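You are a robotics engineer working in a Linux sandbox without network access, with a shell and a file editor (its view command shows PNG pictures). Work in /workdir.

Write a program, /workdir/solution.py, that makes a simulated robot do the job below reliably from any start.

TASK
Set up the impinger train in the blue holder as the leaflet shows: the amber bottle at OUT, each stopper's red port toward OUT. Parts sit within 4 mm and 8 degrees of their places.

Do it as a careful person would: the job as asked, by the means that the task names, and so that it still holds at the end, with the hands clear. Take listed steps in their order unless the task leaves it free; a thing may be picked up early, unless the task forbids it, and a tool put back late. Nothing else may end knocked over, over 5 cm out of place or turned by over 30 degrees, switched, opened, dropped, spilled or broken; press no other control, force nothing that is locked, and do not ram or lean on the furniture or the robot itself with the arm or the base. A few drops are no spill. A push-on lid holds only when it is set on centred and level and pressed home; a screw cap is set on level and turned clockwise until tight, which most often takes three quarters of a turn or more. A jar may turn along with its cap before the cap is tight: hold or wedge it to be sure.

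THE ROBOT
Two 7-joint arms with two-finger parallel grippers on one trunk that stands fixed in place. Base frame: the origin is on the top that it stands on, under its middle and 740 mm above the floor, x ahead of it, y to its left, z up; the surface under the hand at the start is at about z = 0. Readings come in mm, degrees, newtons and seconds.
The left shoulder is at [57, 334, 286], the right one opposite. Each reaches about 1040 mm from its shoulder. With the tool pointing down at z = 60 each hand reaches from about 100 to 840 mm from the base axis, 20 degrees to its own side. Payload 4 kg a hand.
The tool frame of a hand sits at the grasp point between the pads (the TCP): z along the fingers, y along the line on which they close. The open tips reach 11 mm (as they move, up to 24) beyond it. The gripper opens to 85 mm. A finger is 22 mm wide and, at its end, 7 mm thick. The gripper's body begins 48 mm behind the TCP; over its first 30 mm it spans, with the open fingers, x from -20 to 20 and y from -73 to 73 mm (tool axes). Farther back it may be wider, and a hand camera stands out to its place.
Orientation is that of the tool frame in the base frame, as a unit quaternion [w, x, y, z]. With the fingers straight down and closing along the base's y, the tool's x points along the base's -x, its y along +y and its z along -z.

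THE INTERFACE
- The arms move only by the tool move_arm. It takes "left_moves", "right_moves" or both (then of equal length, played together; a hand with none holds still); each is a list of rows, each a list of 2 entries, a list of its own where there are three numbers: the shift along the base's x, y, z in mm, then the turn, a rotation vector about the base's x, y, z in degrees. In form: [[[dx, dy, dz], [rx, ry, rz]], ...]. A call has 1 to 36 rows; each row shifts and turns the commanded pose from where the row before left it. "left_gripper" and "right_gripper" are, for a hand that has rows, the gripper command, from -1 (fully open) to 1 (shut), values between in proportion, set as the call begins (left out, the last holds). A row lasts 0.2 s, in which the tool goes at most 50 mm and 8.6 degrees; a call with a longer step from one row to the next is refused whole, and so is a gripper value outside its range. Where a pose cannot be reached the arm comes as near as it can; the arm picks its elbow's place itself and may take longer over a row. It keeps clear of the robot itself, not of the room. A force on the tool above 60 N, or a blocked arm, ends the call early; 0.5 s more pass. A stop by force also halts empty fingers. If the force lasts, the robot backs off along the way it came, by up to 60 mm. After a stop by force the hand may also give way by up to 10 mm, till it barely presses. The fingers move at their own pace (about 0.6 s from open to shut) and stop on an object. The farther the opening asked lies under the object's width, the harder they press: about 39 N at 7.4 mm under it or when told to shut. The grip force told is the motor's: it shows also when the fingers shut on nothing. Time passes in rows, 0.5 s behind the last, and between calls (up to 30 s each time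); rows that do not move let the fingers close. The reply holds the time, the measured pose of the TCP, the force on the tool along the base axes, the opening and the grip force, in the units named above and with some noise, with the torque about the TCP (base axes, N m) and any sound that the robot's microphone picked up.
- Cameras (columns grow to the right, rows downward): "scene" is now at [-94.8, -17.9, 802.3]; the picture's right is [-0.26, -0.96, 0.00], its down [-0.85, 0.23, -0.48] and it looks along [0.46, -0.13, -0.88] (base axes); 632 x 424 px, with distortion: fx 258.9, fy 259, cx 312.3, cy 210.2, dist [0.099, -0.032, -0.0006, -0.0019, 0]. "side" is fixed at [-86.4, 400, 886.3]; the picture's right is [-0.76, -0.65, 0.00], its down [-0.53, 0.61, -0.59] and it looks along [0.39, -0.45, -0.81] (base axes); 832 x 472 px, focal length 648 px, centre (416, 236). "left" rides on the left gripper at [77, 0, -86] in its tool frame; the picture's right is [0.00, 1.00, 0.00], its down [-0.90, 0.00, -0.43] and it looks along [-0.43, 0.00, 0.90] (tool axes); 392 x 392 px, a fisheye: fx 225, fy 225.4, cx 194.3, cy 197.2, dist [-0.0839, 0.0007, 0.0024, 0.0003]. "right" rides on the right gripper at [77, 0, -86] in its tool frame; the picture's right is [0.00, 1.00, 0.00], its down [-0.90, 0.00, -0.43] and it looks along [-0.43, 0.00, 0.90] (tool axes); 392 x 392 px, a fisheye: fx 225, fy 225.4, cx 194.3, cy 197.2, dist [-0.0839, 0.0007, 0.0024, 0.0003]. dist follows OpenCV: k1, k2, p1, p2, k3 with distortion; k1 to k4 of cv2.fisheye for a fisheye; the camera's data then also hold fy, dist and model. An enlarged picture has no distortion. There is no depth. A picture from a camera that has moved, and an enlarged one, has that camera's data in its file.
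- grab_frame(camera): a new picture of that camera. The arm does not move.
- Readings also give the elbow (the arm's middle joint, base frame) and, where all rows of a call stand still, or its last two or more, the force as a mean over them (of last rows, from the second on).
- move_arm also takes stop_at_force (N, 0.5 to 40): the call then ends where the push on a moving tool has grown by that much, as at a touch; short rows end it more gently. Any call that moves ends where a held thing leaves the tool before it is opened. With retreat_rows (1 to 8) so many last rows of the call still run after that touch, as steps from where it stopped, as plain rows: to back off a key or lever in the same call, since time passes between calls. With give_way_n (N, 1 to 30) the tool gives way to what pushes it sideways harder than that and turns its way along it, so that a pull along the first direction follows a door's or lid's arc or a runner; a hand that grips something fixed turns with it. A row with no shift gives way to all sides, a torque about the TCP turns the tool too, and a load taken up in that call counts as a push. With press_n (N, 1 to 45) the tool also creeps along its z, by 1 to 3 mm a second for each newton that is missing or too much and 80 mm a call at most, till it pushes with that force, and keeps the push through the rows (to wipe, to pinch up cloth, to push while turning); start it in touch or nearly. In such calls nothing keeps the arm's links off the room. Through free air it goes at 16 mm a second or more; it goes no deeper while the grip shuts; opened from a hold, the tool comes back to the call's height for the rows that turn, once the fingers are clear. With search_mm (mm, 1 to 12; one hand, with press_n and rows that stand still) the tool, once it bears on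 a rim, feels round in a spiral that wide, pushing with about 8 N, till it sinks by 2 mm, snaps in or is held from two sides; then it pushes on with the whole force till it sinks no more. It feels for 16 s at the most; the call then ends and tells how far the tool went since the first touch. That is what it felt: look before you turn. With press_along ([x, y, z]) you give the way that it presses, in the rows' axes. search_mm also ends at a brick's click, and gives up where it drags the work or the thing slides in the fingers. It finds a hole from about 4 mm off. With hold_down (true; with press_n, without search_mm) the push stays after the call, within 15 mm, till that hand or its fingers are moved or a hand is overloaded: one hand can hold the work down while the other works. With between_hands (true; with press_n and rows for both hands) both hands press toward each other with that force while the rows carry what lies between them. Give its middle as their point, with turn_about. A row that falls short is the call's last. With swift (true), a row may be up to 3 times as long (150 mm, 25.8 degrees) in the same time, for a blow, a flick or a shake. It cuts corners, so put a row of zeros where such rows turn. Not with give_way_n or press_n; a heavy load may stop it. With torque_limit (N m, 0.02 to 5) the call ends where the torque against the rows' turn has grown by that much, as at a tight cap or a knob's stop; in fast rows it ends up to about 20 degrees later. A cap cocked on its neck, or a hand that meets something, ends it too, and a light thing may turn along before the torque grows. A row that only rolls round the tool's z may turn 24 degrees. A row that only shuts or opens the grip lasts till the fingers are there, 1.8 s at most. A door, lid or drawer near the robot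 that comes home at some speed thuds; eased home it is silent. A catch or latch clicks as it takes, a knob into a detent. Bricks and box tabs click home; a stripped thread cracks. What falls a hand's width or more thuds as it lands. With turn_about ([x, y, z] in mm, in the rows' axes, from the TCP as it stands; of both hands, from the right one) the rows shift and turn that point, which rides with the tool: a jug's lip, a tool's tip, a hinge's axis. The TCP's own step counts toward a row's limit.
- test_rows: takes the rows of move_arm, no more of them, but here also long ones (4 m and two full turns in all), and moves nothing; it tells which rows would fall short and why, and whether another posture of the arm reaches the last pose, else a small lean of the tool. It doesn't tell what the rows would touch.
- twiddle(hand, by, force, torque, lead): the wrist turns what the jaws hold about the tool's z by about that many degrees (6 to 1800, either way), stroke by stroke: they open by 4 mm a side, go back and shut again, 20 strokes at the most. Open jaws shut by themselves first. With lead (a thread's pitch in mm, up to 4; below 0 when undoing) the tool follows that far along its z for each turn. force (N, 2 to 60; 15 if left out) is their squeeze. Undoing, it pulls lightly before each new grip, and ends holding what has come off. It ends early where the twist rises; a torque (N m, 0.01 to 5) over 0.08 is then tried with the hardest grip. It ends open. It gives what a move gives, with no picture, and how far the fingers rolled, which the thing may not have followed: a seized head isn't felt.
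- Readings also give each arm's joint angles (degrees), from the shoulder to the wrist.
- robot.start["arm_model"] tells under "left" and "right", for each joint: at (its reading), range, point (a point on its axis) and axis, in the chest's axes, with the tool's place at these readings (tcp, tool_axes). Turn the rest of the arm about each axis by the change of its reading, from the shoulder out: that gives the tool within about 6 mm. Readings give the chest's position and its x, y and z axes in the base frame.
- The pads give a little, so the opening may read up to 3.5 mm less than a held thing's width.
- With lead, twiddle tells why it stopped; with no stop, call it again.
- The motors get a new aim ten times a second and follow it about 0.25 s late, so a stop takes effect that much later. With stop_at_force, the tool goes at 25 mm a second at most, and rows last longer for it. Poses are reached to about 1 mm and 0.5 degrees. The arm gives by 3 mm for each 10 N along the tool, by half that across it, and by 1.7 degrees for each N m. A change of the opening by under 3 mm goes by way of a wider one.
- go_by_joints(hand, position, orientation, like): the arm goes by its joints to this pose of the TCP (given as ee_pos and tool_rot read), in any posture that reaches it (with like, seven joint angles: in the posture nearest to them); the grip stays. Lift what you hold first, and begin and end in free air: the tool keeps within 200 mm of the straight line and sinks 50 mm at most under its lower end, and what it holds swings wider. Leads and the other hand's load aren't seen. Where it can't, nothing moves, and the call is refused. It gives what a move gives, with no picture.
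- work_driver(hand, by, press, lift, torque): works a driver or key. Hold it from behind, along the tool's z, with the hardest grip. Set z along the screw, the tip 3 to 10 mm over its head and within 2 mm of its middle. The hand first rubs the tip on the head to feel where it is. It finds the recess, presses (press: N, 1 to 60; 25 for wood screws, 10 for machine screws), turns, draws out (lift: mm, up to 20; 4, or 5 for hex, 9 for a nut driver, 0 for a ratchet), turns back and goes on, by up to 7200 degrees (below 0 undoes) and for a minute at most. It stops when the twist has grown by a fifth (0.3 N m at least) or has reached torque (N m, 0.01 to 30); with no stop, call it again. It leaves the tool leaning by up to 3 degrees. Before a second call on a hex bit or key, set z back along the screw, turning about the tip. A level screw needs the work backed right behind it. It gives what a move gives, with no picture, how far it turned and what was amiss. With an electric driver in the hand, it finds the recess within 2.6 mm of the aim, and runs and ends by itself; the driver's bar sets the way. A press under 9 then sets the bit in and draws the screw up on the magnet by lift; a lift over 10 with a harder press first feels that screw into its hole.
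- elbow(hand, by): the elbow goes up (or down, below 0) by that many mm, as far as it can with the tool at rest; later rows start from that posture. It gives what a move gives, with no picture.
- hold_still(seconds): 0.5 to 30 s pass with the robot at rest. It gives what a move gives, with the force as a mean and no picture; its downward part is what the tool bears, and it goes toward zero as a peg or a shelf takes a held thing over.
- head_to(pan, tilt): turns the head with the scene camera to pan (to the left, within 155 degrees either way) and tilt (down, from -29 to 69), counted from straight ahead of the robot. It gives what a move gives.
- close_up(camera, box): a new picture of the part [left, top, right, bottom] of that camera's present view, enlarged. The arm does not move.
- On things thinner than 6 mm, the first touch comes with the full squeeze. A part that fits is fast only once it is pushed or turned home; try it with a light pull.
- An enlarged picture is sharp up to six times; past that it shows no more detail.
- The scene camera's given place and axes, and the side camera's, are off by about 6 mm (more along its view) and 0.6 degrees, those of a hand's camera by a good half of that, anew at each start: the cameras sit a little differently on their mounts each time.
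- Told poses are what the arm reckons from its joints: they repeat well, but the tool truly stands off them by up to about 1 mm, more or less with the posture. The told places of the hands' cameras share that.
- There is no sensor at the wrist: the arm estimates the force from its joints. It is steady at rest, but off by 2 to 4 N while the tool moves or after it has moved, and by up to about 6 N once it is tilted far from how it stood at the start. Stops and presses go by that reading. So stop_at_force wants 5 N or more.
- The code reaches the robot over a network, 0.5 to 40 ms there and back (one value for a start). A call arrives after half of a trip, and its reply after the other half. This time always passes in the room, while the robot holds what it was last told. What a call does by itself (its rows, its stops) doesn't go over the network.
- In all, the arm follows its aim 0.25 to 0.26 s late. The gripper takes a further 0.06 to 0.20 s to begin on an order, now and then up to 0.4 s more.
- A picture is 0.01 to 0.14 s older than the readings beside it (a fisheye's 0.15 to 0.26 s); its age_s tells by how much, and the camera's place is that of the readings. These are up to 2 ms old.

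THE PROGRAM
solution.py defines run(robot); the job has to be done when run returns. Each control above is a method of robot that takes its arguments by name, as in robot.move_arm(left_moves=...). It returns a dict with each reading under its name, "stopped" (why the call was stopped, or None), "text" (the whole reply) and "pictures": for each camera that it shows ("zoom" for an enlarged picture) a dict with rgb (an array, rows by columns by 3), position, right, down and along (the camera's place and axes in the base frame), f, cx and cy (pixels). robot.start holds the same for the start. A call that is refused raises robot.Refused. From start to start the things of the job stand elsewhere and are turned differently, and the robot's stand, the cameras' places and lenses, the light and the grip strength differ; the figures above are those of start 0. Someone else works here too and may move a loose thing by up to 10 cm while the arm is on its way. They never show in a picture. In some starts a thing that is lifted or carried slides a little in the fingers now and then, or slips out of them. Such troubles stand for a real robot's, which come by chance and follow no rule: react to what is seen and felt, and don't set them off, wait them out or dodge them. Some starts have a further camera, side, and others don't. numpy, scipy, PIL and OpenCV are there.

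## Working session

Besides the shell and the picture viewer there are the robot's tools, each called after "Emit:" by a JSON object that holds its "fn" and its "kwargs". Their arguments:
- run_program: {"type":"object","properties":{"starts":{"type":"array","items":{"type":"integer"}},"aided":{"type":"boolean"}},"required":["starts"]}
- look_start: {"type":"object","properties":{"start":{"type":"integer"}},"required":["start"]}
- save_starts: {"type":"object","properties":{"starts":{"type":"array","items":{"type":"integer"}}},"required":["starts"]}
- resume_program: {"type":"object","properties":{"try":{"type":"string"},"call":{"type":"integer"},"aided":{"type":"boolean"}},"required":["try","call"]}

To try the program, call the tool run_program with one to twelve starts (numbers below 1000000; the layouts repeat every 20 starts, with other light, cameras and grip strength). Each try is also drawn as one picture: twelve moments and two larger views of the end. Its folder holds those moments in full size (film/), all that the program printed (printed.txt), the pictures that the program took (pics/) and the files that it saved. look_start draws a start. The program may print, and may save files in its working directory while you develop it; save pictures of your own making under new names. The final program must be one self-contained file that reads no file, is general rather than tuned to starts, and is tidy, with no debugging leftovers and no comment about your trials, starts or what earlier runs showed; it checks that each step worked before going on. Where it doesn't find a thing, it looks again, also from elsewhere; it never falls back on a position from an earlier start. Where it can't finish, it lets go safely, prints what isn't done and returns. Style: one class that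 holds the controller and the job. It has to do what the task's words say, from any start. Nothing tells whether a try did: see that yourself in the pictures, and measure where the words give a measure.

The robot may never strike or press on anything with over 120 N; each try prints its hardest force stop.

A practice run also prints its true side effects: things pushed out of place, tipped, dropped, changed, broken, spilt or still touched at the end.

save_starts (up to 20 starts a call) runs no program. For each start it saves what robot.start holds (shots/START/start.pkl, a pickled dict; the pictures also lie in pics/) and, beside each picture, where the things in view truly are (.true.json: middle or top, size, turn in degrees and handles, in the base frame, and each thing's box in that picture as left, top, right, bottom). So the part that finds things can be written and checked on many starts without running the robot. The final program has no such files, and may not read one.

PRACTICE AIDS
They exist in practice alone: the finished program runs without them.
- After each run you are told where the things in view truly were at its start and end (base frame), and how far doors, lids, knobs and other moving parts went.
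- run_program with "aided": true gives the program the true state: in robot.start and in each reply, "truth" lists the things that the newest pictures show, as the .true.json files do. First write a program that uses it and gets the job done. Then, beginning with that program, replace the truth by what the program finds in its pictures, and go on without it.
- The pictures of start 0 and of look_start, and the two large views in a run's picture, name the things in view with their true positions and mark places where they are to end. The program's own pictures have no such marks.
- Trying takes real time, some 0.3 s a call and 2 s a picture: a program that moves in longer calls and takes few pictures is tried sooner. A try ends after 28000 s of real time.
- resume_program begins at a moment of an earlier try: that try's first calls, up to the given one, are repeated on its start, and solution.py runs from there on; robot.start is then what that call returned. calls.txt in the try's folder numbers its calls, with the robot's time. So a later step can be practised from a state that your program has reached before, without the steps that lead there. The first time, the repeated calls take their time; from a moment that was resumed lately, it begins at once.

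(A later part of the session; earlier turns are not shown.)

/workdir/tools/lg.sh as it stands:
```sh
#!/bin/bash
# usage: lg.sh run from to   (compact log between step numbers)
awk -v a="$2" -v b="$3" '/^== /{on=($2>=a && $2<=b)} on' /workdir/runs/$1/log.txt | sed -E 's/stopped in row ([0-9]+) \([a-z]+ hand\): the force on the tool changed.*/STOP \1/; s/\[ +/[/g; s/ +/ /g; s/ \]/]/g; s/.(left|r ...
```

View /workdir/tmp/a.png

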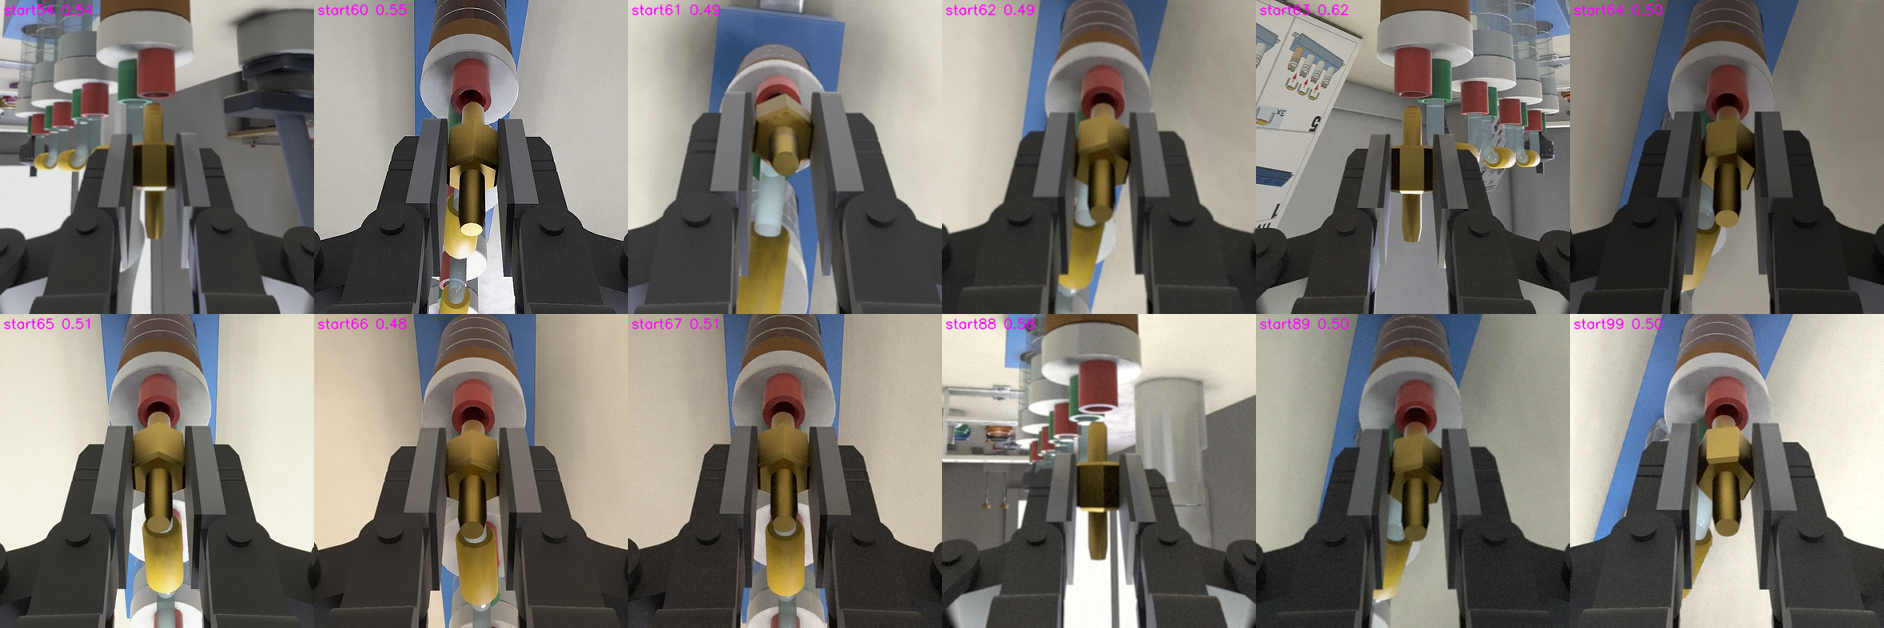

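```bash
cd /workdir && tools/lg.sh 015_start99 13 13 | cut -c1-200 | grep -v "aim fitted" | head -70
```

```text
== 13 fill glass bend try 1 real 1090 cpu 90
278 t650 r 17 [181.5 -425.7 40.9] {g-0.41} -> [497.1 -374.6 250.6] F [1.2 0.2 0] w 59.6 0.1 
 note #279 glass(484,-390):68
 take glass bend [483.8 -389.7 0] right cost 43 lean 0/0 w 12
280 t653 r 9 [-13.5 -14.9 -163.1] {g0.39} -> [483.1 -390 86.8] F [1.3 0.9 -1] w 25.5 0.0 
 fit #281 grip glass bend s 0.68 d [0 -0.5 0] r [0 0 -0.2] c [483.6 -389.2 20] err [0.6 -0.2 0] yaw 47.8/-132.0 tilt 0.0/0
282 t656 r 12 [0 0.5 -39.8] {saf9} -> [483.5 -389.2 47.2] F [2.2 0 0.8] w 25.5 0.1 
 fit #283 grip glass bend s 0.67 d [0.4 0.2 0] r [0 0 0.1] c [483.3 -389.5 20] err [0.3 -0.5 0] yaw 47.8/-132.0 tilt 0.0/0
284 t658 r 4 [0 0 0] {g0.93} -> [483.4 -389.2 47.2] F [1.7 -0.2 0.6] w 11.8 29.7 
285 t660 r 6 [0 0 40] -> [483.3 -389 87.1] F [1.6 0.3 -1.9] w 11.8 30.1 
286 t664 r 21 [-167.8 423.7 148.9] -> [315.9 34.4 236.8] F [2.6 0.2 -0.5] w 11.8 30.6 
 fit #287 check_grip glass bend s 0.40 d [-1.6 0.6 0] r [1.6 -0.7 -0.3] c [314.8 32.7 209.6] err [1.8 -1.3 4.6] yaw 88.5/-91.0 tilt 1.9/11
 fit #287 recheck glass bend s 0.51 d [-1.6 0.6 0.1] r [9.2 -0.9 1.2] c [313 32.7 209.9] err [0 -1.3 4.9] yaw 89.9/-91.0 tilt 9.4/11
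 !! the glass bend slid in the fingers
288 t667 r 5 [0 0 33.6] -> [316.2 34.3 270] F [0.8 1.9 -1.3] w 11.8 30.4 
== 13 fill glass bend try 2 real 1123 cpu 92
289 t673 r 28 [-1.1 -90.4 -64] -> [314.8 -56.1 206.9] F [1.6 0.8 -1.1] w 11.8 30.7 
 fit #290 check_grip glass bend s 0.55 d [1.5 0.8 0] r [1.9 -0.4 0.9] c [314.5 -55.5 179.8] err [2.5 0.5 4.8] yaw -90.1/88.0 tilt 1.7/2
291 t680 r 18 [2.1 44.5 -20.2] {saf9} -> [316.9 -11.7 186.4] F [0.3 1.5 -1.1] w 11.8 30.6 
 fit #292 check_grip glass bend s 0.55 d [1.4 0.6 0] r [2 -0.2 1] c [315.6 -10.8 159.3] err [2.6 0.2 4.3] yaw -90.0/88.0 tilt 0.2/1
293 t686 r 23 [0.2 -0.1 -31.6] {saf12} -> [317.8 -11.1 173.7] F [1.9 0.2 -0.1] w 11.8 30.3 STOP 17
 !! the glass bend does not go in
294 t688 r 10 [0 0 96.3] -> [316.7 -11.9 269.6] F [1.1 0.5 -1.4] w 11.8 30.6 
== 13 fill glass bend try 3 real 1168 cpu 97
295 t690 r 7 [-2.1 -44.3 -63.8] -> [314.7 -56.1 206.1] F [1.7 0.1 -1] w 11.8 30.9 
 fit #296 check_grip glass bend s 0.50 d [1.5 0.5 0] r [1.8 -0.5 1.2] c [313.3 -55.5 179] err [2.3 0.5 4] yaw -89.6/88.0 tilt 0.2/0
 fit #296 recheck glass bend s 0.45 d [1.6 -0.2 0] r [3.5 2 0.5] c [313 -55 179.1] err [2 1 4.1] yaw -90.7/88.0 tilt 2.8/0
297 t696 r 18 [1.5 44.2 -20] {saf9} -> [316.2 -11.6 185.8] F [1 -0.2 -1.7] w 11.8 30.5 
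 fit #298 check_grip glass bend s 0.55 d [1.4 0.7 0] r [2.1 -0.3 1] c [315 -10.8 158.7] err [2 0.2 3.7] yaw -90.8/87.0 tilt 0.2/0
299 t703 r 23 [0.1 -0.1 -31.4] {saf12} -> [316.9 -11.4 173.9] F [1.9 0.4 0.4] w 11.8 30.0 STOP 17
300 t720 r 3 [0 0 0] {'press_n': 15, 'search_mm': 4} -> [317.7 -10.1 173.7] F [0.9 -0.2 8] w 11.8 29.7 the right tool went since the first touch: [0.3, 0.9, -0.1]
 !! the glass bend does not go in
301 t722 r 10 [0 0 96.2] -> [317 -10.5 266.4] F [0.5 0.2 -1.8] w 11.8 30.6 
== 13 fill glass bend try 4 real 1277 cpu 101
302 t724 r 7 [-2.7 -45.2 -60.3] -> [314.8 -55.4 205.9] F [0.6 0.7 -1.1] w 11.8 30.4 
 fit #303 check_grip glass bend s 0.50 d [1.7 0.1 0] r [3.4 0 1.2] c [313.2 -54.8 178.9] err [2.2 0.2 4.9] yaw -90.9/87.0 tilt 1.3/0
 fit #303 recheck glass bend s 0.50 d [1.8 -0.6 -0.1] r [4.6 1 0.5] c [312.8 -54.7 179] err [1.8 0.3 5] yaw -91.7/87.0 tilt 2.7/0
304 t731 r 18 [3.2 44.4 -20.1] {saf9} -> [317.1 -11 185.9] F [1.5 0.2 -2.2] w 11.8 30.7 
 fit #305 check_grip glass bend s 0.54 d [2 0.1 0] r [2.7 -0.4 1.1] c [314.8 -10.9 159] err [1.8 0.1 5] yaw -89.9/88.0 tilt 0.5/1
306 t737 r 23 [0 0 -31.5] {saf12} -> [318.2 -10.6 173.6] F [1.2 0.5 -1.2] w 11.8 31.1 STOP 16
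307 t754 r 3 [0 0 0] {'press_n': 15, 'search_mm': 5} -> [313.8 -10.9 173.9] F [3.1 0.1 5.7] w 11.8 30.5 the right tool went since the first touch: [-4.4, -0.3, 0.5]
 !! the glass bend does not go in
308 t757 r 10 [0 0 96.1] -> [311.9 -12.1 265.3] F [1.3 0.5 -1.8] w 11.8 30.6 
== 13 fill glass bend try 5 real 1399 cpu 107
 set down [200.5 70.4 0] up [0 0 1]
309 t762 r 19 [-110.1 84.2 -188.3] -> [201.2 72 77.5] F [1.9 0.5 -0.5] w 11.8 30.7 
 fit #310 check_grip glass bend s 0.51 d [1 0.1 0] r [-0.3 0.2 -0.1] c [198.8 70.5 50.5] err [-0.2 1.5 5.5] yaw -31.5/147.0 tilt 2.6/1
311 t767 r 10 [0.5 -1 -26.1] {saf9} -> [201.9 71.7 52.8] F [-0.3 0.5 2.8] w 11.8 30.5 
312 t768 r 12 [0 0 -12] {saf6} -> [201.8 71.7 52.9] F [0.5 0 -0.1] w 11.8 30.4 STOP 4
313 t770 r 3 [0 0 0] {g0.53} -> [201.8 71.7 52.9] F [0.6 0.3 -1.1] w 20.0 0.2 
314 t772 r 7 [3.5 5.3 39.5] -> [205.4 77 92.8] F [0.7 -0.1 -2.1] w 20.0 0.0 
== 13 fill glass bend try 6 real 1423 cpu 110
315 t775 r 9 [14.9 -10.1 158.1] {g-0.41} -> [220.4 66.4 250.1] F [1.7 0.5 -1.1] w 59.9 0.1 
 note #316 glass(202,70):55
 take glass bend [201.7 69.7 0] right cost 43 lean 0/0 w 12
317 t783 r 34 [-18.6 2.9 -163] {g0.39} -> [203.1 68.7 87.5] F [1.2 -0.1 -0.9] w 25.9 0.1 
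 fit #318 grip glass bend s 0.70 d [-0.2 -0.5 0] r [0 0 -2] c [201.2 69.6 20] err [0.2 -0.4 0] yaw 149.1/149.0 tilt 0.0/0
319 t786 r 13 [-0.9 0.2 -40] {saf9} -> [201.2 69.3 47.4] F [1.6 0.3 -0.4] w 25.9 0.1 
 fit #320 grip glass bend s 0.77 d [-0.3 -0.3 0] r [0 0 0.3] c [200.8 69.5 20] err [-0.2 -0.5 0] yaw 149.4/149.0 tilt 0.0/0
321 t788 r 4 [0 0 0] {g0.93} -> [201.2 69.4 47.6] F [1.6 0.2 -0.3] w 11.8 28.0 
322 t790 r 6 [0 0 40] -> [201.7 69.8 87.6] F [1 0 -1.5] w 11.8 27.4 
323 t794 r 16 [114 -37 149.1] -> [315.2 32.7 236.3] F [0.5 1 -1.5] w 11.8 27.7 
 fit #324 check_grip glass bend s 0.56 d [-0.4 -1.1 -0.1] r [-0.2 -0.6 -0.5] c [316.4 33 208.6] err [1.4 0 -0.4] yaw 89.9/90.0 tilt 0.7/1
325 t801 r 23 [0.2 -41.8 -49.8] {saf9} -> [315.6 -9.6 187] F [1.2 0.8 -0.2] w 11.8 28.1 
 fit #326 check_grip glass bend s 0.58 d [0 -1 -0.1] r [-1.1 -0.2 -1.3] c [316.6 -9.6 159.3] err [0.6 -0.6 -0.7] yaw 88.6/90.0 tilt 0.9/1
327 t808 r 23 [0.3 -0.3 -31.6] {saf12} -> [316.6 -9.2 169.5] F [1.7 -0.1 -0.3] w 11.8 27.4 STOP 19
328 t809 r 3 [0 0 0] {g0.53} -> [315.4 -10.1 169.4] F [1.9 0.1 -1.3] w 19.6 0.1 
329 t811 r 7 [0.6 0.3 40] -> [316.7 -9.2 209.1] F [1.5 0.3 -2.3] w 19.6 0.0 
 fit #330 shows_seated glass bend s 0.66 d [-0.2 -1.1 0] r [3 -0.3 0.6] c [316.4 -9.6 142] err [0.4 -0.6 0] yaw 89.6/90.0 tilt 3.0/0
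```

```bash
cd /workdir && tools/lg.sh 015_start66 12 13 | cut -c1-200 | grep -E "==|check|!!|take|saf12|press"; tools/lg.sh 015_start99 15 15 | cut -c1-200 | grep -E "==|check|!!|take|saf12|press|aim|set"
```

```text
== 12 fill glass bend try 1 real 1060 cpu 82
 take glass bend [439 -396.9 0] right cost 38 lean 0/0 w 12
 fit #272 check_grip glass bend s 0.38 d [1.5 -0.6 0] r [0.7 -0.1 -1.2] c [316.8 -2.6 179.3] err [2.8 2.4 -0.7] yaw 88.2/-91.0 tilt 0.8/9
 fit #272 recheck glass bend s 0.65 d [1.6 -0.6 -0.1] r [8.9 -0.2 -0.5] c [314.8 -2.5 179.3] err [0.8 2.5 -0.7] yaw 88.8/-91.0 tilt 8.9/9
 !! the glass bend slid in the fingers
== 12 fill glass bend try 2 real 1104 cpu 85
 fit #275 check_grip glass bend s 0.38 d [-2.6 0.2 0] r [1.6 0.5 0.3] c [316 -89.9 179.7] err [0 0.1 5.7] yaw -90.9/89.0 tilt 1.5/2
 fit #275 recheck glass bend s 0.59 d [-2 1.4 -7] r [2.9 0.5 1.4] c [316.4 -90.4 172.6] err [0.4 -0.4 -1.4] yaw -89.8/89.0 tilt 2.8/2
 !! the glass bend slid in the fingers
== 12 fill glass bend try 3 real 1122 cpu 86
 fit #278 check_grip glass bend s 0.56 d [-0.2 0.1 0] r [-0.2 -0.4 -0.3] c [314 -92.3 179.5] err [0 -0.3 -1.5] yaw -91.1/88.0 tilt 0.5/1
 fit #280 check_grip glass bend s 0.62 d [-0.1 0.1 0] r [-0.3 -0.1 0.1] c [315.9 -46.6 158.7] err [-0.1 -0.6 -2.3] yaw -90.9/88.0 tilt 0.4/0
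281 t675 r 23 [-0.1 0.2 -31.4] {saf12} -> [319.7 -47.1 174.8] F [-0.4 0.3 1.4] w 11.8 26.5 STOP 20
== 13 fill glass bend try 1 real 1156 cpu 90
 take glass bend [387.5 -37.7 0] right cost 75 lean 12/12 w 12
 fit #294 check_grip glass bend s 0.55 d [-1.7 -0.5 -0.1] r [0.4 -1 -1.4] c [315.6 -68 209] err [1.6 -1 5] yaw 89.2/91.0 tilt 0.8/1
 fit #296 check_grip glass bend s 0.54 d [-1.5 -0.5 -0.1] r [0.8 -1.1 -1.4] c [315.6 -108.5 159.1] err [1.6 -0.5 4.1] yaw 90.4/92.0 tilt 0.5/1
297 t711 r 23 [-0.2 0 -31.5] {saf12} -> [318.5 -106.2 174] F [-0.3 -0.8 0.4] w 11.8 29.9 STOP 15
 !! the glass bend does not go in
== 13 fill glass bend try 2 real 1215 cpu 96
 fit #300 check_grip glass bend s 0.54 d [-1.5 0 0] r [1.1 -0.3 0.8] c [313 -64.3 209.2] err [1 -0.3 4.2] yaw 92.3/91.0 tilt 0.7/1
 fit #300 recheck glass bend s 0.65 d [0.8 -0.2 -5.9] r [0.3 -0.6 -0.2] c [312.2 -62.2 203.4] err [0.2 1.8 -1.6] yaw 91.2/91.0 tilt 0.8/1
 !! the glass bend slid in the fingers
== 13 fill glass bend try 3 real 1226 cpu 98
 fit #303 check_grip glass bend s 0.58 d [0 0.1 0] r [0 -0.1 -0.1] c [315.2 -64.7 208.9] err [0.2 1.3 -1.1] yaw 89.7/90.0 tilt 0.1/0
 fit #305 check_grip glass bend s 0.61 d [0.1 0.1 0] r [0 0 0] c [315.5 -107.6 158.9] err [0.5 1.4 -1.1] yaw 90.9/91.0 tilt 0.5/1
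306 t735 r 23 [0 -0.3 -31.5] {saf12} -> [319.8 -107.8 173.9] F [-0.4 1.1 2.6] w 11.8 30.8 STOP 19
== 15 fill inlet filter try 1 real 1607 cpu 127
 take inlet filter [391.8 -179.8 11.4] right cost 900 lean 36/70 w 22.5
 set down [411.4 -113.9 11.4] up [0.5 0.9 0]
 fit #371 check_grip inlet filter s 0.49 d [-0.7 1 0] r [-0.4 -1.9 0] c [423.6 -95.1 40.5] err [1.6 -0.1 1.5] yaw 152.6/137.0 tilt 91.9/93
== 15 fill inlet filter try 2 real 1650 cpu 131
 take inlet filter [409.1 -113.3 11.4] left cost 180 lean 53/37 w 22.5
 fit #388 check_grip inlet filter s 0.55 d [0.1 1 0.5] r [0.1 -0.4 0] c [314.2 145.6 182] err [-0.8 -3.4 1] yaw 90.0/-101.0 tilt 0.5/1
 fit #388 aim fitted s 0.59 d [-1 -1 0] r [0 0 1.3] c [315.1 83.4 114] err [-0.9 0.4 0] yaw -89.3/-90.0 tilt 0.0/0
 fit #390 check_grip inlet filter s 0.52 d [0.1 1.1 0.4] r [0 -0.3 0] c [314.2 91.6 162] err [-0.8 -3.4 1] yaw 90.0/-101.0 tilt 0.3/0
 fit #390 aim fitted s 0.60 d [-0.3 -0.3 0] r [0 0 0.5] c [314.9 83.7 114] err [-1.1 0.7 0] yaw -88.9/-90.0 tilt 0.0/0
391 t950 l 23 [0.2 0.4 -31.5] {saf12} -> [316.1 80.9 175.6] F [-1.3 2.3 2.2] w 22.6 40.6 STOP 9
 !! the inlet filter does not go in
== 15 fill inlet filter try 3 real 1711 cpu 134
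 fit #394 check_grip inlet filter s 0.55 d [0.1 1.1 0] r [0.1 -0.4 0] c [315 146.7 182] err [-1 -3.3 1] yaw 89.9/-101.0 tilt 0.3/0
 fit #394 aim fitted s 0.57 d [0.7 0.7 0] r [0 0 -2.5] c [315.3 83.1 114] err [-0.7 0.1 0] yaw -91.4/-90.0 tilt 0.0/0
 fit #396 check_grip inlet filter s 0.52 d [0.1 1.2 0.4] r [0.5 -0.2 0] c [314.5 91.7 161.8] err [-1.5 -2.3 0.8] yaw 89.9/-101.0 tilt 0.8/0
 fit #396 aim fitted s 0.63 d [-0.5 -0.5 0] r [0 0 1.4] c [315 83.6 114] err [-1 0.6 0] yaw -90.0/-90.0 tilt 0.0/0
397 t963 l 23 [-0.1 0.4 -31.8] {saf12} -> [316.4 81 175.7] F [-0.8 1.6 2.2] w 22.6 39.7 STOP 10
398 t974 l 3 [0 0 0] {'press_n': 15, 'search_mm': 4} -> [315.3 75.8 163.7] F [-0.5 1.9 2.8] w 22.6 40.6 stopped in row 3 (left hand): it sank and bears again, or is held from two sides; the commanded 
```

```bash
cd /workdir; ls; wc -l src/*; cat tools/build.sh
```

```text
pics
runs
shots
solution.py
src
src_v1
src_v2
src_v3
src_v4
src_v5
src_v6
start0
tmp
tools
  183 src/a_geometry.py
  233 src/b_vision.py
  129 src/c_find.py
  176 src/d_arm.py
   85 src/d_station.py
  837 src/e_job.py
 1643 total
#!/bin/bash
cd /workdir
cat src/*.py > solution.py
if [ "$1" != final ]; then cat tools/devwrap.py >> solution.py; fi
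if [ -n "$2" ]; then cat "$2" >> solution.py; fi
python3 -c "import solution" && wc -l solution.py
```

```bash
cd /workdir; cat src/e_job.py
```

```text
# ---------------------------------------------------------------- the job

STILL = [[0, 0, 0], [0, 0, 0]]
GAP = 5  # how far over its socket a part is measured for the last time
FLAT = 0.45  # the sine of the slope under which a view no longer tells how far away a thing stands
DETOUR = 400  # the cost of setting a part down to take it anew
TRIES, SURVEYS = 12, 9


def without(things, *left_out):
    return [thing for thing in things if all(thing is not other for other in left_out)]


def downward(*steps):
    return [[[0, 0, -float(step)], [0, 0, 0]] for step in steps]


def outside(beyond):
    """The distance to a box from how far a point lies beyond each pair of its faces."""
    return length(np.maximum(beyond, 0)) + np.minimum(beyond.max(-1), 0)


class ImpingerJob:
    """Drives the robot through the leaflet's steps. A step that goes wrong raises RuntimeError and is tried again."""

    def __init__(self, robot):
        self.robot = robot
        self.troubles = RuntimeError, ValueError, LookupError, cv2.error, robot.Refused
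        self.now = robot.start
        self.lenses = {}
        self.mounts = {hand: CAMERA for hand in HANDS}
        self.shunned = {hand: [] for hand in HANDS}
        self.hand = None
        self.order = None
        self.held = None
        self.lost = None
        self.holder = None
        self.fixtures = []
        self.loose = []
        self.slots = []
        self.surveys = 0

    # ------------------------------------------------------------ the controller

    def call(self, control, **arguments):
        reply = getattr(self.robot, control)(**arguments)
        if "left_ee_pos" in reply:
            self.now = reply
        return reply

    def reading(self, name):
        return self.now[f"{self.hand}_{name}"]

    def tool(self):
        return rigid(Rotation.from_quat(np.roll(self.reading("tool_rot"), -1)).as_matrix(), self.reading("ee_pos"))

    def switch_to(self, hand):
        self.hand = hand
        self.order = self.tool()

    def play(self, rows, width=None, **options):
        """Runs rows on the working hand and keeps track of its commanded pose; returns why they were stopped."""
        if width is not None:
            options[f"{self.hand}_gripper"] = float(np.clip(1 - 2 * width / 85, -1, 1))
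        stopped = None
        while rows and not stopped:
            batch, rows = rows[:36], rows[36:]
            stopped = self.call("move_arm", **{f"{self.hand}_moves": batch}, **options)["stopped"]
            for step, twist in batch:
                self.order = placed(turn(twist) @ self.order, self.order[:3, 3] + step)
            astray = stopped or apart(self.order, self.tool()) > 1.8
            self.order = between(self.order, self.tool(), 1 if astray else 0.3)
        if self.held and self.reading("width") < self.held.width - 4:
            name, self.held, self.lost = self.held.kind.name, None, self.tool()[:3, 3]
            raise RuntimeError(f"the {name} left the fingers")
        return stopped

    def rows_to(self, poses, pace):
        """Rows that go straight from the commanded pose to each of these in turn."""
        legs = zip([self.order, *poses], poses)
        return [row for leg in legs if apart(*leg) > 0.05 for row in rows_along(leg, pace)] + [STILL]

    def rise(self, height, pace):
        self.play(self.rows_to([shift(z=height) @ self.order], pace))

    def creep(self, *poses):
        """Goes straight through the poses at a crawl; tells whether the hand met something on the way."""
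        if self.play(self.rows_to(poses, 5), stop_at_force=9):
            return True
        self.confirm(poses[-1])
        return False

    def confirm(self, pose):
        """Gives up the step, and shuns this pose from now on, unless the hand has got there."""
        if apart(self.tool(), pose) > 6:
            self.shunned[self.hand].append(pose)
            raise RuntimeError("the arm fell short")

    def climb(self):
        """Goes up to where the arm can swing freely, edging toward the middle of its reach if it has to."""
        for edge in (0, 20, 40, 60, 80):
            height = 340 - self.order[2, 3]
            if height < 15:
                return
            inward = unit((self.aloft(self.order) - self.order)[:3, 3] * [1, 1, 0])
            up = straight(self.order, shift(*edge * inward + height * Z) @ self.order)
            self.play(rows_along([self.order, *skirting(up[1:], self.balls(self.hand))], 30) + [STILL])
        raise RuntimeError("the arm cannot get up")

    def by_joints(self, pose):
        side = HANDS[self.hand]
        like = posture(self.hand, pose)[0] * [-side, 1, 1, 1, side, 1, -side]
        self.call("go_by_joints", hand=self.hand, position=pose[:3, 3].tolist(), like=like.tolist(),
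                  orientation=np.roll(Rotation.from_matrix(pose[:3, :3]).as_quat(), 1).tolist())
        self.order = self.tool()

    def aloft(self, pose, radius=420, roll=0):
        """A pose high above the table on the way from the arm's base to this one."""
        way = bearing(pose[:3, 3] - shoulder(self.hand))
        return shift(*shoulder(self.hand)[:2]) @ turn(way * Z) @ shift(radius, 0, 400) @ turn(roll * Z) @ OUTWARD

    def untwist(self, goal):
        """Brings the arm back to its plain posture with the elbow up, ready to go on to a goal."""
        self.climb()
        roll = np.clip(posture(self.hand, goal)[0][6], -150, 150)
        for way in ((self.order, 420, roll), (self.order, 420, 0), (self.order, FOREARM, 0), (goal, 420, roll)):
            with suppress(self.robot.Refused):
                return self.by_joints(self.aloft(*way))

    def travel(self, pose, width=None):
        """Goes up, round and down to a pose, clear of all that is known."""
        for again in (False, True):
            if again or abs(self.reading("joint angles")[2]) > 70:
                self.untwist(pose)
            arc, balls = self.route(pose), self.balls(self.hand)
            legs = straight(self.order, arc[0]), arc, straight(arc[-1], pose)
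            up, over, down = (skirting(leg, balls) for leg in legs)
            rows = rows_along([self.order, *up[1:]], 35) + rows_along(over, 42) + rows_along([*down[:-1], pose], 24)
            stopped = self.play(rows + [STILL], width)
            if stopped:
                raise RuntimeError(f"the arm was stopped: {stopped}")
            if apart(self.tool(), pose) < 6:
                break
        self.confirm(pose)

    def balls(self, hand):
        """A hand and what it holds as balls in the tool frame."""
        balls = tool_balls(round(self.now[f"{hand}_width"]))
        return np.vstack([balls, part_balls(self.held.kind, self.held.pose)]) if self.held else balls

    def route(self, pose):
        """An arc to above a pose, raised and drawn in until the hand and what it holds pass everything."""
        balls, gaps, ends = self.balls(self.hand), self.obstacles(fixed=False), np.array([self.order, pose])
        near = length((pose - self.order)[:2, 3]) < 110 and length(turn_of(pose @ inverse(self.order))) < 35
        wanted = min(20, gaps(ends, balls).min() - 1) if near else 20
        options = []
        for inward in (0, 80, 160):
            arc = swing(self.hand, *ends, -HANDS[self.hand] * self.reading("joint angles")[6], inward)
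            hanging = -(arc[:, 2, :3] @ balls[:, :3].T - balls[:, 3]).min()
            for height in np.arange(min(ends[:, 2, 3].min() if near else 135 + hanging, 470), 480, 15):
                arc[:, 2, 3] = np.linspace(*np.maximum(ends[:, 2, 3], height), len(arc))
                options.append((round(gaps(skirting(arc, balls), balls).min()), arc.copy()))
                if options[-1][0] >= wanted:
                    return arc
        return max(options, key=lambda option: option[0])[1]

    def parking(self):
        side = HANDS[self.hand]
        return shift(300, 620 * side, 420) @ turn(-40 * side * Z) @ OUTWARD

    def use(self, hand):
        """Makes this the working hand; the other one waits out of the way."""
        if hand != self.hand:
            if apart(self.order, self.parking()) > 10:
                self.travel(self.parking())
            self.switch_to(hand)

    # ------------------------------------------------------------ cameras

    def look(self, point, radius, camera=None):
        """An enlarged picture of what lies within a radius of a point."""
        camera = camera or self.hand
        lens = self.lenses[camera]
        pose = self.tool() @ self.mounts[camera] if camera in HANDS else camera_pose(lens)
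        rim = apply(inverse(pose), point) + radius * np.array([X, Y, -X, -Y])
        angles = np.arctan2(length(rim[:, :2]), rim[:, 2])
        spans = angles * (1 + lens["dist"][0] * angles ** 2) if camera in HANDS else np.tan(np.minimum(angles, 1.3))
        pixels = lens["f"] * spans[:, None] * unit(rim[:, :2]) + [lens["cx"], lens["cy"]]
        size = np.array(lens["rgb"].shape[1::-1])
        half = np.clip(np.ptp(pixels, axis=0).max() / 2, 20, size.min() / 2)
        middle = np.clip(pixels.mean(0), half, size - half)
        shot = self.call("close_up", camera=camera, box=[*(middle - half).tolist(), *(middle + half).tolist()])
        shot = next(iter(shot["pictures"].values()))
        pose = camera_pose(shot) @ (inverse(CAMERA) @ self.mounts[camera] if camera in HANDS else np.eye(4))
        return picture(shot["rgb"], pose, shot["f"], (shot["cx"], shot["cy"]))

    def look_at(self, points, margin):
        """A picture of the hand's camera that takes in all these points."""
        eye = (self.tool() @ self.mounts[self.hand])[:3, 3]
        rays = unit(np.array(points) - eye)
        a, b = rays[list(np.unravel_index((rays @ rays.T).argmin(), (len(rays),) * 2))]
        distance = length(points[0] - eye)
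        return self.look(eye + distance * unit(a + b), distance * length(a - b) / 2 + margin)

    def frame(self, camera):
        self.lenses[camera] = self.call("grab_frame", camera=camera)["pictures"][camera]

    def calibrate(self):
        """Finds how the hand's camera sits on its mount from the finger pads that it sees."""
        self.frame(self.hand)
        for twist in (0, 60, -60):
            if twist:
                self.travel(self.parking() @ turn(twist * Z))
            views = []
            for width, points, radius in ((85, [(0, -45, -8), (0, 45, -8)], 28), (40, [(0, 0, 5)], 42)):
                self.play([STILL] * 4, width)
                for point in points:
                    pic = self.look(apply(self.tool(), point), radius)
                    views.append((picture(pic.rgb, CAMERA, pic.focal, pic.centre), pad_edges(self.reading("width"))))
            shifts = shifts_within((7, 7, 14), (0.5, 0.5, 1.5)) @ CAMERA[:3, :3].T
            pose = best_shift(views, np.eye(4), shifts, 2.0, blur=2.5)[1]
            pose = align(views, pose, CAMERA, (3, 3, 4, 0.3, 0.3, 0.3), (6, 4, 3, 2, 2), 1.0)
            if min(agreement(pic, form, pose) for pic, form in views) > 0.4:
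                self.mounts[self.hand] = inverse(pose) @ CAMERA
                return
        raise RuntimeError(f"the {self.hand} camera does not show its fingers")

    def screen(self, *shown):
        """Tells which points the hand, the holder or a part other than those shown hides from an eye."""
        tool, width = self.tool(), self.reading("width")
        others = [(part.kind, part.pose) for part in without(self.seated(), *shown)]
        others += [(part.kind, tool @ part.pose) for part in without([self.held], None, *shown)]
        into_holder = inverse(self.holder.pose @ HOLDER.middle)

        def hides(points, eye):
            covered = behind_fingers(tool, width, points, eye)
            ahead = points[:, None] + unit(eye - points)[:, None] * np.arange(0, 70, 4)[:, None]
            covered |= (abs(apply(into_holder, ahead)) < HOLDER.half - 1).all(-1).any(1)
            for what, pose in others:
                if len(points) and length((points - pose[:3, 3])[:, :2]).min() < 110:
                    covered |= hidden(what.form.opaque, apply(inverse(pose), points), apply(inverse(pose), eye))
            return covered
        return hides

    def viewpoint(self, hand, point, tips, like=None):
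        """The cheapest pose, with its cost, from which the hand sees a point from above, its tips at this height."""
        outward = bearing(point - shoulder(hand))
        like = outward if like is None else bearing(like[:3, 0] - like[:3, 2] * like[2, 0] / like[2, 2])
        poses, costs = [], []
        choices = grid(range(-180, 180, 20), (20, 60, 100, 140), (0, 45, 100), (0, 18))
        for way, back, rise, lean in choices.reshape(-1, 4):
            pose = turn(lean * apply(turn(outward * Z), Y)) @ turn((like + way) * Z) @ OUTWARD
            poses.append(placed(pose, (point - back * pose[:3, 0]) * [1, 1, 0] + (tips + 22 + rise) * Z))
            costs.append(abs(way) / 5 + abs(back - 20) / 5 + rise / 3 + lean)
        poses = np.array(poses)
        slack = posture(hand, poses)[1]
        costs = np.array(costs) + np.where(slack > 0, 2 * np.maximum(0, 10 - slack), np.inf)
        gaps, balls = self.obstacles(), self.balls(hand)
        screens = [s for s in self.solids(True) if length((s.start - point)[:2]) > 35]
        best = np.inf, None
        for i in np.argsort(costs):
            if costs[i] >= best[0]:
                break
            camera = poses[i] @ CAMERA
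            if angle_between(point - camera[:3, 3], camera[:3, 2]) < 42 and gaps(poses[i:i + 1], balls)[0] > 8:
                cost = costs[i] + 15 * hidden(screens, point + 12 * np.array([X, Y, -X, -Y]), camera[:3, 3]).sum()
                best = min(best, (cost, poses[i]), key=lambda option: option[0])
        return best

    def go_over(self, point, tips, width=85, like=None):
        """Takes the hand that is best placed over a point, if any is; like is a hand with its next pose."""
        options = []
        for hand in HANDS:
            liked = bool(like) and like[0] == hand
            cost, pose = self.viewpoint(hand, point, tips, like[1] if liked else None)
            cost += length((point - shoulder(hand))[:2]) / 10 + 12 * (hand != self.hand) - 60 * liked
            options.append((cost, hand, pose))
        _, hand, pose = min(options, key=lambda option: option[0])
        if pose is not None:
            self.use(hand)
            self.travel(pose, width)
        return pose is not None

    def portrait(self, part):
        """A picture of a part that is not in the hand."""
        corners = apply(part.pose, np.vstack([end for s in seen_as(part.kind, part.pose).solids for end in s.ends]))
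        middle = (corners.min(0) + corners.max(0)) / 2
        return self.look(middle, length(corners - middle).max() + 16)

    def sight(self, pic, part, reach, freedom, turns=((0, 0, 0),)):
        """Measures such a part; returns how well it shows.

        The turns are tried first. They and the freedom count about level axes, x along a part that lies.
< truncated lines 296-558 >
...o its slot."""
        held, gaps = self.held, self.obstacles()
        lying = held.kind.rests[1][0]
        lying = lying @ turn((bearing(-lying[2]) - bearing(held.pose[2])) * (held.kind is not BEND) * Z)
        stances = [lying] if held.kind is TUBE else [np.eye(4), lying]
        spots = np.array([self.holder.pose @ shift(x, y) for x in range(-320, 321, 40) for y in (-150, -115, 110)])
        spots = spots[(gaps(spots, np.array([[0, 0, 60, 50]])) > 0) & (spots[:, 0, 3] > 150)]
        poses = np.array([spot @ turn(way * Z) @ shift(*-apply(stance, held.point)[:2]) @ stance
                          for spot in spots for way in range(0, 360, 30) for stance in stances]).reshape(-1, 4, 4)
        costs = self.strain(self.hand, poses @ inverse(held.pose), round(held.width) + RELEASE, gaps, 40)
        costs += np.random.default_rng(slot.tries).uniform(0, 20, len(poses)) + 100 * (poses[:, 2, 2] < 0.9)
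        options = [(costs[i] + self.plan(SimpleNamespace(kind=held.kind, pose=poses[i], misses=0), slot, True).cost, i)
                   for i in np.argsort(costs)[:12] if np.isfinite(costs[i])]
        if not options:
            raise RuntimeError(f"there is no room to set the {held.kind.name} down")
        return poses[min(options)[1]]

    # ------------------------------------------------------------ taking and putting

    def grip(self, part, slot):
        """Closes the fingers on a part; returns how it is held."""
        what, way = part.kind, self.plan(part, slot)
        part.misses += 1
        if not way.hand:
            raise RuntimeError(f"the fingers cannot get at the {what.name}")
        self.use(way.hand)
        self.travel(part.pose @ way.grasp @ shift(z=-40), way.width + OPENING)
        before, (freedom, turns) = part.pose, leeway(part)
        if self.sight(self.portrait(part), part, 7, freedom, turns) < 0.35:
            self.lost = mark_of(part)
            raise RuntimeError(f"the {what.name} is not where it was")
        if what is BARB:
            way.grasp = turn(-turn_of(inverse(before) @ part.pose)[2] * Z) @ way.grasp
        if self.creep(part.pose @ way.grasp @ shift(z=-38), part.pose @ way.grasp):
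            raise RuntimeError(f"the fingers met something on their way to the {what.name}")
        if self.sight(self.portrait(part), part, 2.4, freedom / 2) < 0.28:
            self.lost = mark_of(part)
            raise RuntimeError(f"the {what.name} is not between the fingers")
        if apart(self.order, part.pose @ way.grasp) > 0.9:
            self.creep(part.pose @ way.grasp)
        self.play([STILL] * 4, max(0, way.width - 9))
        if abs(self.reading("width") - way.width) > 3.5:
            raise RuntimeError(f"the fingers did not get the {what.name}")
        pose = inverse(self.tool()) @ part.pose
        pose = shift(y=-apply(pose, way.point)[1]) @ pose
        return SimpleNamespace(kind=what, pose=pose, taken=pose, point=way.point, width=self.reading("width"),
                               origin=part.pose)

    def pick_up(self, part, slot):
        self.held = self.grip(part, slot)
        self.loose = without(self.loose, part)
        self.rise(135 if part.kind is TUBE else 40, 12)

    def check_grip(self, pic):
        """Measures how the held part sits in the fingers, and gives up the step if it has slid.

        One picture tells little along the line of sight, so a shift along that line does not count as a slide.
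        """
        held, tool, screen = self.held, self.tool(), self.screen(self.held)
        what, closing = held.kind, held.taken[1, :3]
        across = unit(np.cross(closing, Z))
        frame = rigid(np.stack([across, closing, np.cross(across, closing)], 1), held.point)
        taken = tool @ held.taken @ frame
        ray = unit(apply(inverse(taken), pic.eye))
        rolling = X * (what is BEND and held.width < 20) + Z * (what is STOPPER)
        turns = np.array([0.5, 1.5, 1.5 * (what.period > 15)])

        def fit(moves, reach, freedom):
            guesses = [taken @ move @ inverse(frame) for move in moves]
            pose, score = locate(pic, what.form, guesses, frame, reach, freedom, screen)
            return inverse(tool) @ pose, score

        def fit_near(move):
            if abs(ray[2]) < FLAT:
                return fit([move], (0, 1.2, 1.8), [0.2, 0.7, 1, *turns - Y + rolling])
            return fit([move], (1.8, 1.2, 0), [1, 0.7, 0.2, *turns + rolling])

        held.pose, score = fit_near(np.eye(4))
        if score < 0.62:
            rolls = range(-24, 25, 8) if rolling.any() else [0]
            moves = [shift(z=-drop) @ turn(tilt * Y) @ turn(roll * rolling) for roll in rolls
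                     for drop in range(0, 25 if what.width == 36 else 9, 8) for tilt in range(-24, 25, 6)]
            move = inverse(held.taken @ frame) @ fit(moves, (7, 0, 4.2), [3, 0.7, 4.5, *turns + 3 * Y + 5 * rolling])[0]
            moved, turned = (move @ frame)[:3, 3], turn_of(move @ frame)
            moved, turned = moved * (length(np.cross(moved, ray)) > 3), turned * (abs(turned) > (4, 7, 4))
            slid, better = fit_near(placed(turn(turned), moved))
            if better > max(score + 0.1, 0.35):
                held.pose = held.taken = slid
                raise RuntimeError(f"the {what.name} slid in the fingers")

    def aim(self, slot, reach, least):
        """Measures the sockets and the held part in one picture; tells whether the sockets showed well enough."""
        tool = self.tool()
        points = [apply(self.target(slot), slot.depth * Z), (tool @ self.held.pose)[:3, 3], tool[:3, 3]]
        points += [apply(below.part.pose, socket) for below, socket in slot.sockets]
        pic = self.look_at(points, 44 if slot.kind.width > 30 else 31)
        self.check_grip(pic)
        shown = True
        for below, socket in slot.sockets:
            part = below.part
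            ray = unit(apply(inverse(part.pose), pic.eye) - socket)
            frame, steep = shift(*socket) @ turn(bearing(ray) * Z), ray[2] > FLAT
            freedom = [3 if steep else 0.2, 3, 0, 0, 0, 0.3 if part is self.holder else 4 * (part.kind.period == 360)]
            pose, score = locate(pic, part.kind.form, [part.pose], frame, (reach * steep, reach, 0), freedom,
                                 self.screen(part))
            shown &= score > least
            part.pose = pose if score > least else part.pose
        return shown

    def stand_off(self, hover, slot):
        """A pose beside and above this one from which the camera sees the sockets past the held part."""
        aside = unit(hover[:3, 0] * [1, 1, 0]) * (32 + slot.kind.width)
        gaps, balls = self.obstacles(), self.balls(self.hand)
        for share in (1, 0.6, 0):
            for rise in range(20, 100, 10):
                pose = shift(*(rise * Z - share * aside)) @ hover
                across = np.linspace(shift(z=-12) @ pose, shift(z=rise - 12) @ hover, 6)
                if posture(self.hand, pose)[1] > 0 and gaps(across, balls).min() > 4:
                    return pose
        return shift(z=40) @ hover

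    def insert(self, slot, spin):
        """Puts the held part into its sockets and pushes it home."""
        def tool_at(height):
            return shift(z=height) @ self.target(slot) @ spin @ inverse(self.held.pose)

        self.travel(self.stand_off(tool_at(slot.depth + GAP), slot))
        if not self.aim(slot, 5, 0.38):
            raise RuntimeError(f"the socket for the {slot.kind.name} does not show")
        hover = tool_at(slot.depth + GAP)
        self.creep(placed(hover, np.append(hover[:2, 3], self.order[2, 3])), hover)
        self.aim(slot, 1.8, 0.55)
        strides = int(np.ceil((slot.depth - 12) / 5))
        rows = downward(*[1.5] * 9, *np.diff(np.linspace(12, slot.depth, strides + 1)), *[1.5] * 12)
        felt = self.play(self.rows_to([tool_at(slot.depth + GAP)], 5) + rows, stop_at_force=12)
        felt = felt or self.reading("ft_force")[2] > 6
        robust = slot.kind.width > 30 or slot.jams > 0
        if felt and robust and (self.tool() - tool_at(0))[2, 3] > 4:
            self.play([STILL] * 3, press_n=15, search_mm=3 + min(slot.jams, 2), press_along=[0, 0, -1])
        if not felt or not -6.5 < (self.tool() - tool_at(0))[2, 3] < 4:
            slot.jams += 1
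            raise RuntimeError(f"the {slot.kind.name} does not go in")

    def release(self, held):
        """Opens the fingers and backs off; returns the part as it was left."""
        part = SimpleNamespace(kind=held.kind, pose=self.tool() @ held.pose, score=0.6, misses=0)
        self.held = None
        self.play([STILL] * 3, held.width + RELEASE)
        self.play(self.rows_to([self.order @ shift(z=-40)], 10))
        return part

    def set_down(self, pose):
        """Lowers the held part by feel to a resting pose and lets it go."""
        clear = 110 if self.held.kind is TUBE and pose[2, 2] > 0.9 else 30
        self.travel(shift(z=clear) @ pose @ inverse(self.held.pose))
        self.check_grip(self.look(apply(self.tool() @ self.held.pose, self.held.kind.mark), 60))
        if not self.creep(*[shift(z=height) @ pose @ inverse(self.held.pose) for height in (clear - 2, 4)]):
            self.play(downward(*[1] * 12), stop_at_force=6)
        self.loose.append(self.release(self.held))
        self.loose[-1].pose = pose

    def shows_seated(self, slot):
        """Whether a slot's part shows in its place, from where the hand is or else from above."""
        part, place = slot.part, self.target(slot)[:3, 3]
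        upright = placed(turn(bearing(part.pose[:3, 0]) * Z), place)
        lean = 5 * (slot.depth == PLUG and slot.kind is not STOPPER)
        turns = np.unique(lean * grid([-1, 0, 1], [-1, 0, 1], [0]).reshape(-1, 3), axis=0)
        for least in (0.45, 0.33):
            part.pose = upright
            pic = self.portrait(part)
            score = self.sight(pic, part, 3.6, [1.5, 1.5, 0, lean / 4, lean / 4, 4 * (part.kind.period > 15)], turns)
            if score > least and (part.kind is FITTED or colour_match(pic, part.kind, part.pose) > 0.15):
                return True
            if least > 0.4:
                self.go_over(apply(upright, part.kind.mark), 215)
        return False

    def straighten(self, slot):
        """Turns a seated stopper until its red port points toward OUT."""
        for _ in range(3):
            part = slot.part
            if abs(self.skew(part)) < (4.5 if part.kind is STOPPER else 6):
                return
            held = self.grip(part, slot)
            self.creep(part.pose @ turn(self.skew(part) * Z) @ inverse(part.pose) @ self.order)
            slot.part = self.release(held)
            self.shows_seated(slot)

    def fill(self, slot):
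        """One try at a slot."""
        if not self.held:
            self.pick_up(self.seek(slot), slot)
        cost, spin = self.way_in(self.hand, slot, inverse(self.held.pose), self.held.width, self.obstacles())
        if np.isinf(cost) or (slot.jams == 3 and slot.kind is not TUBE):
            self.set_down(self.free_spot(slot))
            slot.jams += slot.jams == 3
            return
        self.insert(slot, spin)
        slot.part, slot.done = self.release(self.held), True
        self.inspect(slot)
        if slot.kind is TUBE:
            slot.part, slot.sockets[0][0].part.kind = None, FITTED

    def inspect(self, slot):
        """Opens a slot again if its part does not show there, and sets a stopper straight that is turned."""
        if not self.shows_seated(slot):
            slot.done, self.lost = False, self.target(slot)[:3, 3]
            raise RuntimeError(f"the {slot.part.kind.name} does not show in its place")
        if slot.kind is STOPPER:
            self.straighten(slot)

    def move_aside(self, part, slot):
        """Moves a part to a free spot if the train would come to stand in the fingers' way."""
        if self.plan(part, slot, True).cost > self.plan(part, slot).cost + 60:
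            part = self.revisit(part, slot)
            if part:
                self.pick_up(part, slot)
                self.set_down(self.free_spot(slot))

    def attempt(self, step, *arguments):
        """Runs a step and tells whether it ran through; after a mishap the hand backs off upward."""
        try:
            step(*arguments)
            return True
        except self.troubles as trouble:
            print(trouble)
        try:
            if not self.held:
                self.play([STILL] * 3, min(85, self.reading("width") + RELEASE))
            self.rise(np.clip(270 - self.order[2, 3], 0, 130), 15)
        except self.troubles as trouble:
            print(trouble)
        return False

    def make_room(self):
        """Takes the small parts away that stand too close to the holder."""
        for slot in {slot.kind.name: slot for slot in self.slots if slot.depth == PLUG}.values():
            for _ in range(3):
                for part in self.loose:
                    beside = (abs(apply(inverse(self.holder.pose), mark_of(part))[:2]) < (190, 100)).all()
                    if beside and part.kind is slot.kind and part.score > 0.42 and not self.held:
                        self.attempt(self.move_aside, part, slot)
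                self.put_away()

    def build(self):
        """Fills the open slots in order and then looks the train over; tells whether there is more to do."""
        for slot in self.slots:
            while not slot.done:
                if slot.tries == TRIES:
                    return False
                slot.tries += 1
                self.attempt(self.fill, slot)
        for slot in self.slots:
            if slot.depth == PLUG:
                self.attempt(self.go_over, mark_of(slot.part), 205)
                self.attempt(self.inspect, slot)
        return not all(slot.done for slot in self.slots)

    def put_away(self):
        """Puts a part that is still held back where it was, or else on a free spot."""
        for back in (True, False, True, False):
            if self.held:
                slot = next(slot for slot in self.slots if slot.kind is self.held.kind)
                self.attempt(lambda: self.set_down(self.held.origin if back else self.free_spot(slot)))

    def run(self):
        if all(self.attempt(step) for step in (self.prepare, self.find_station, self.survey)):
            self.make_room()
            while not self.held and self.build():
                print("going over the train again")
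        self.put_away()
        self.attempt(self.travel, self.parking())
        undone = [slot.kind.name for slot in self.slots if not slot.done] if self.slots else ["everything"]
        undone += ["turning a stopper's red port toward OUT" for part in self.seated()
                   if part.kind.colour == "red" and abs(self.skew(part)) > 7]
        print("not done: " + ", ".join(undone) if undone else "the train is set up")


def run(robot):
    ImpingerJob(robot).run()
```

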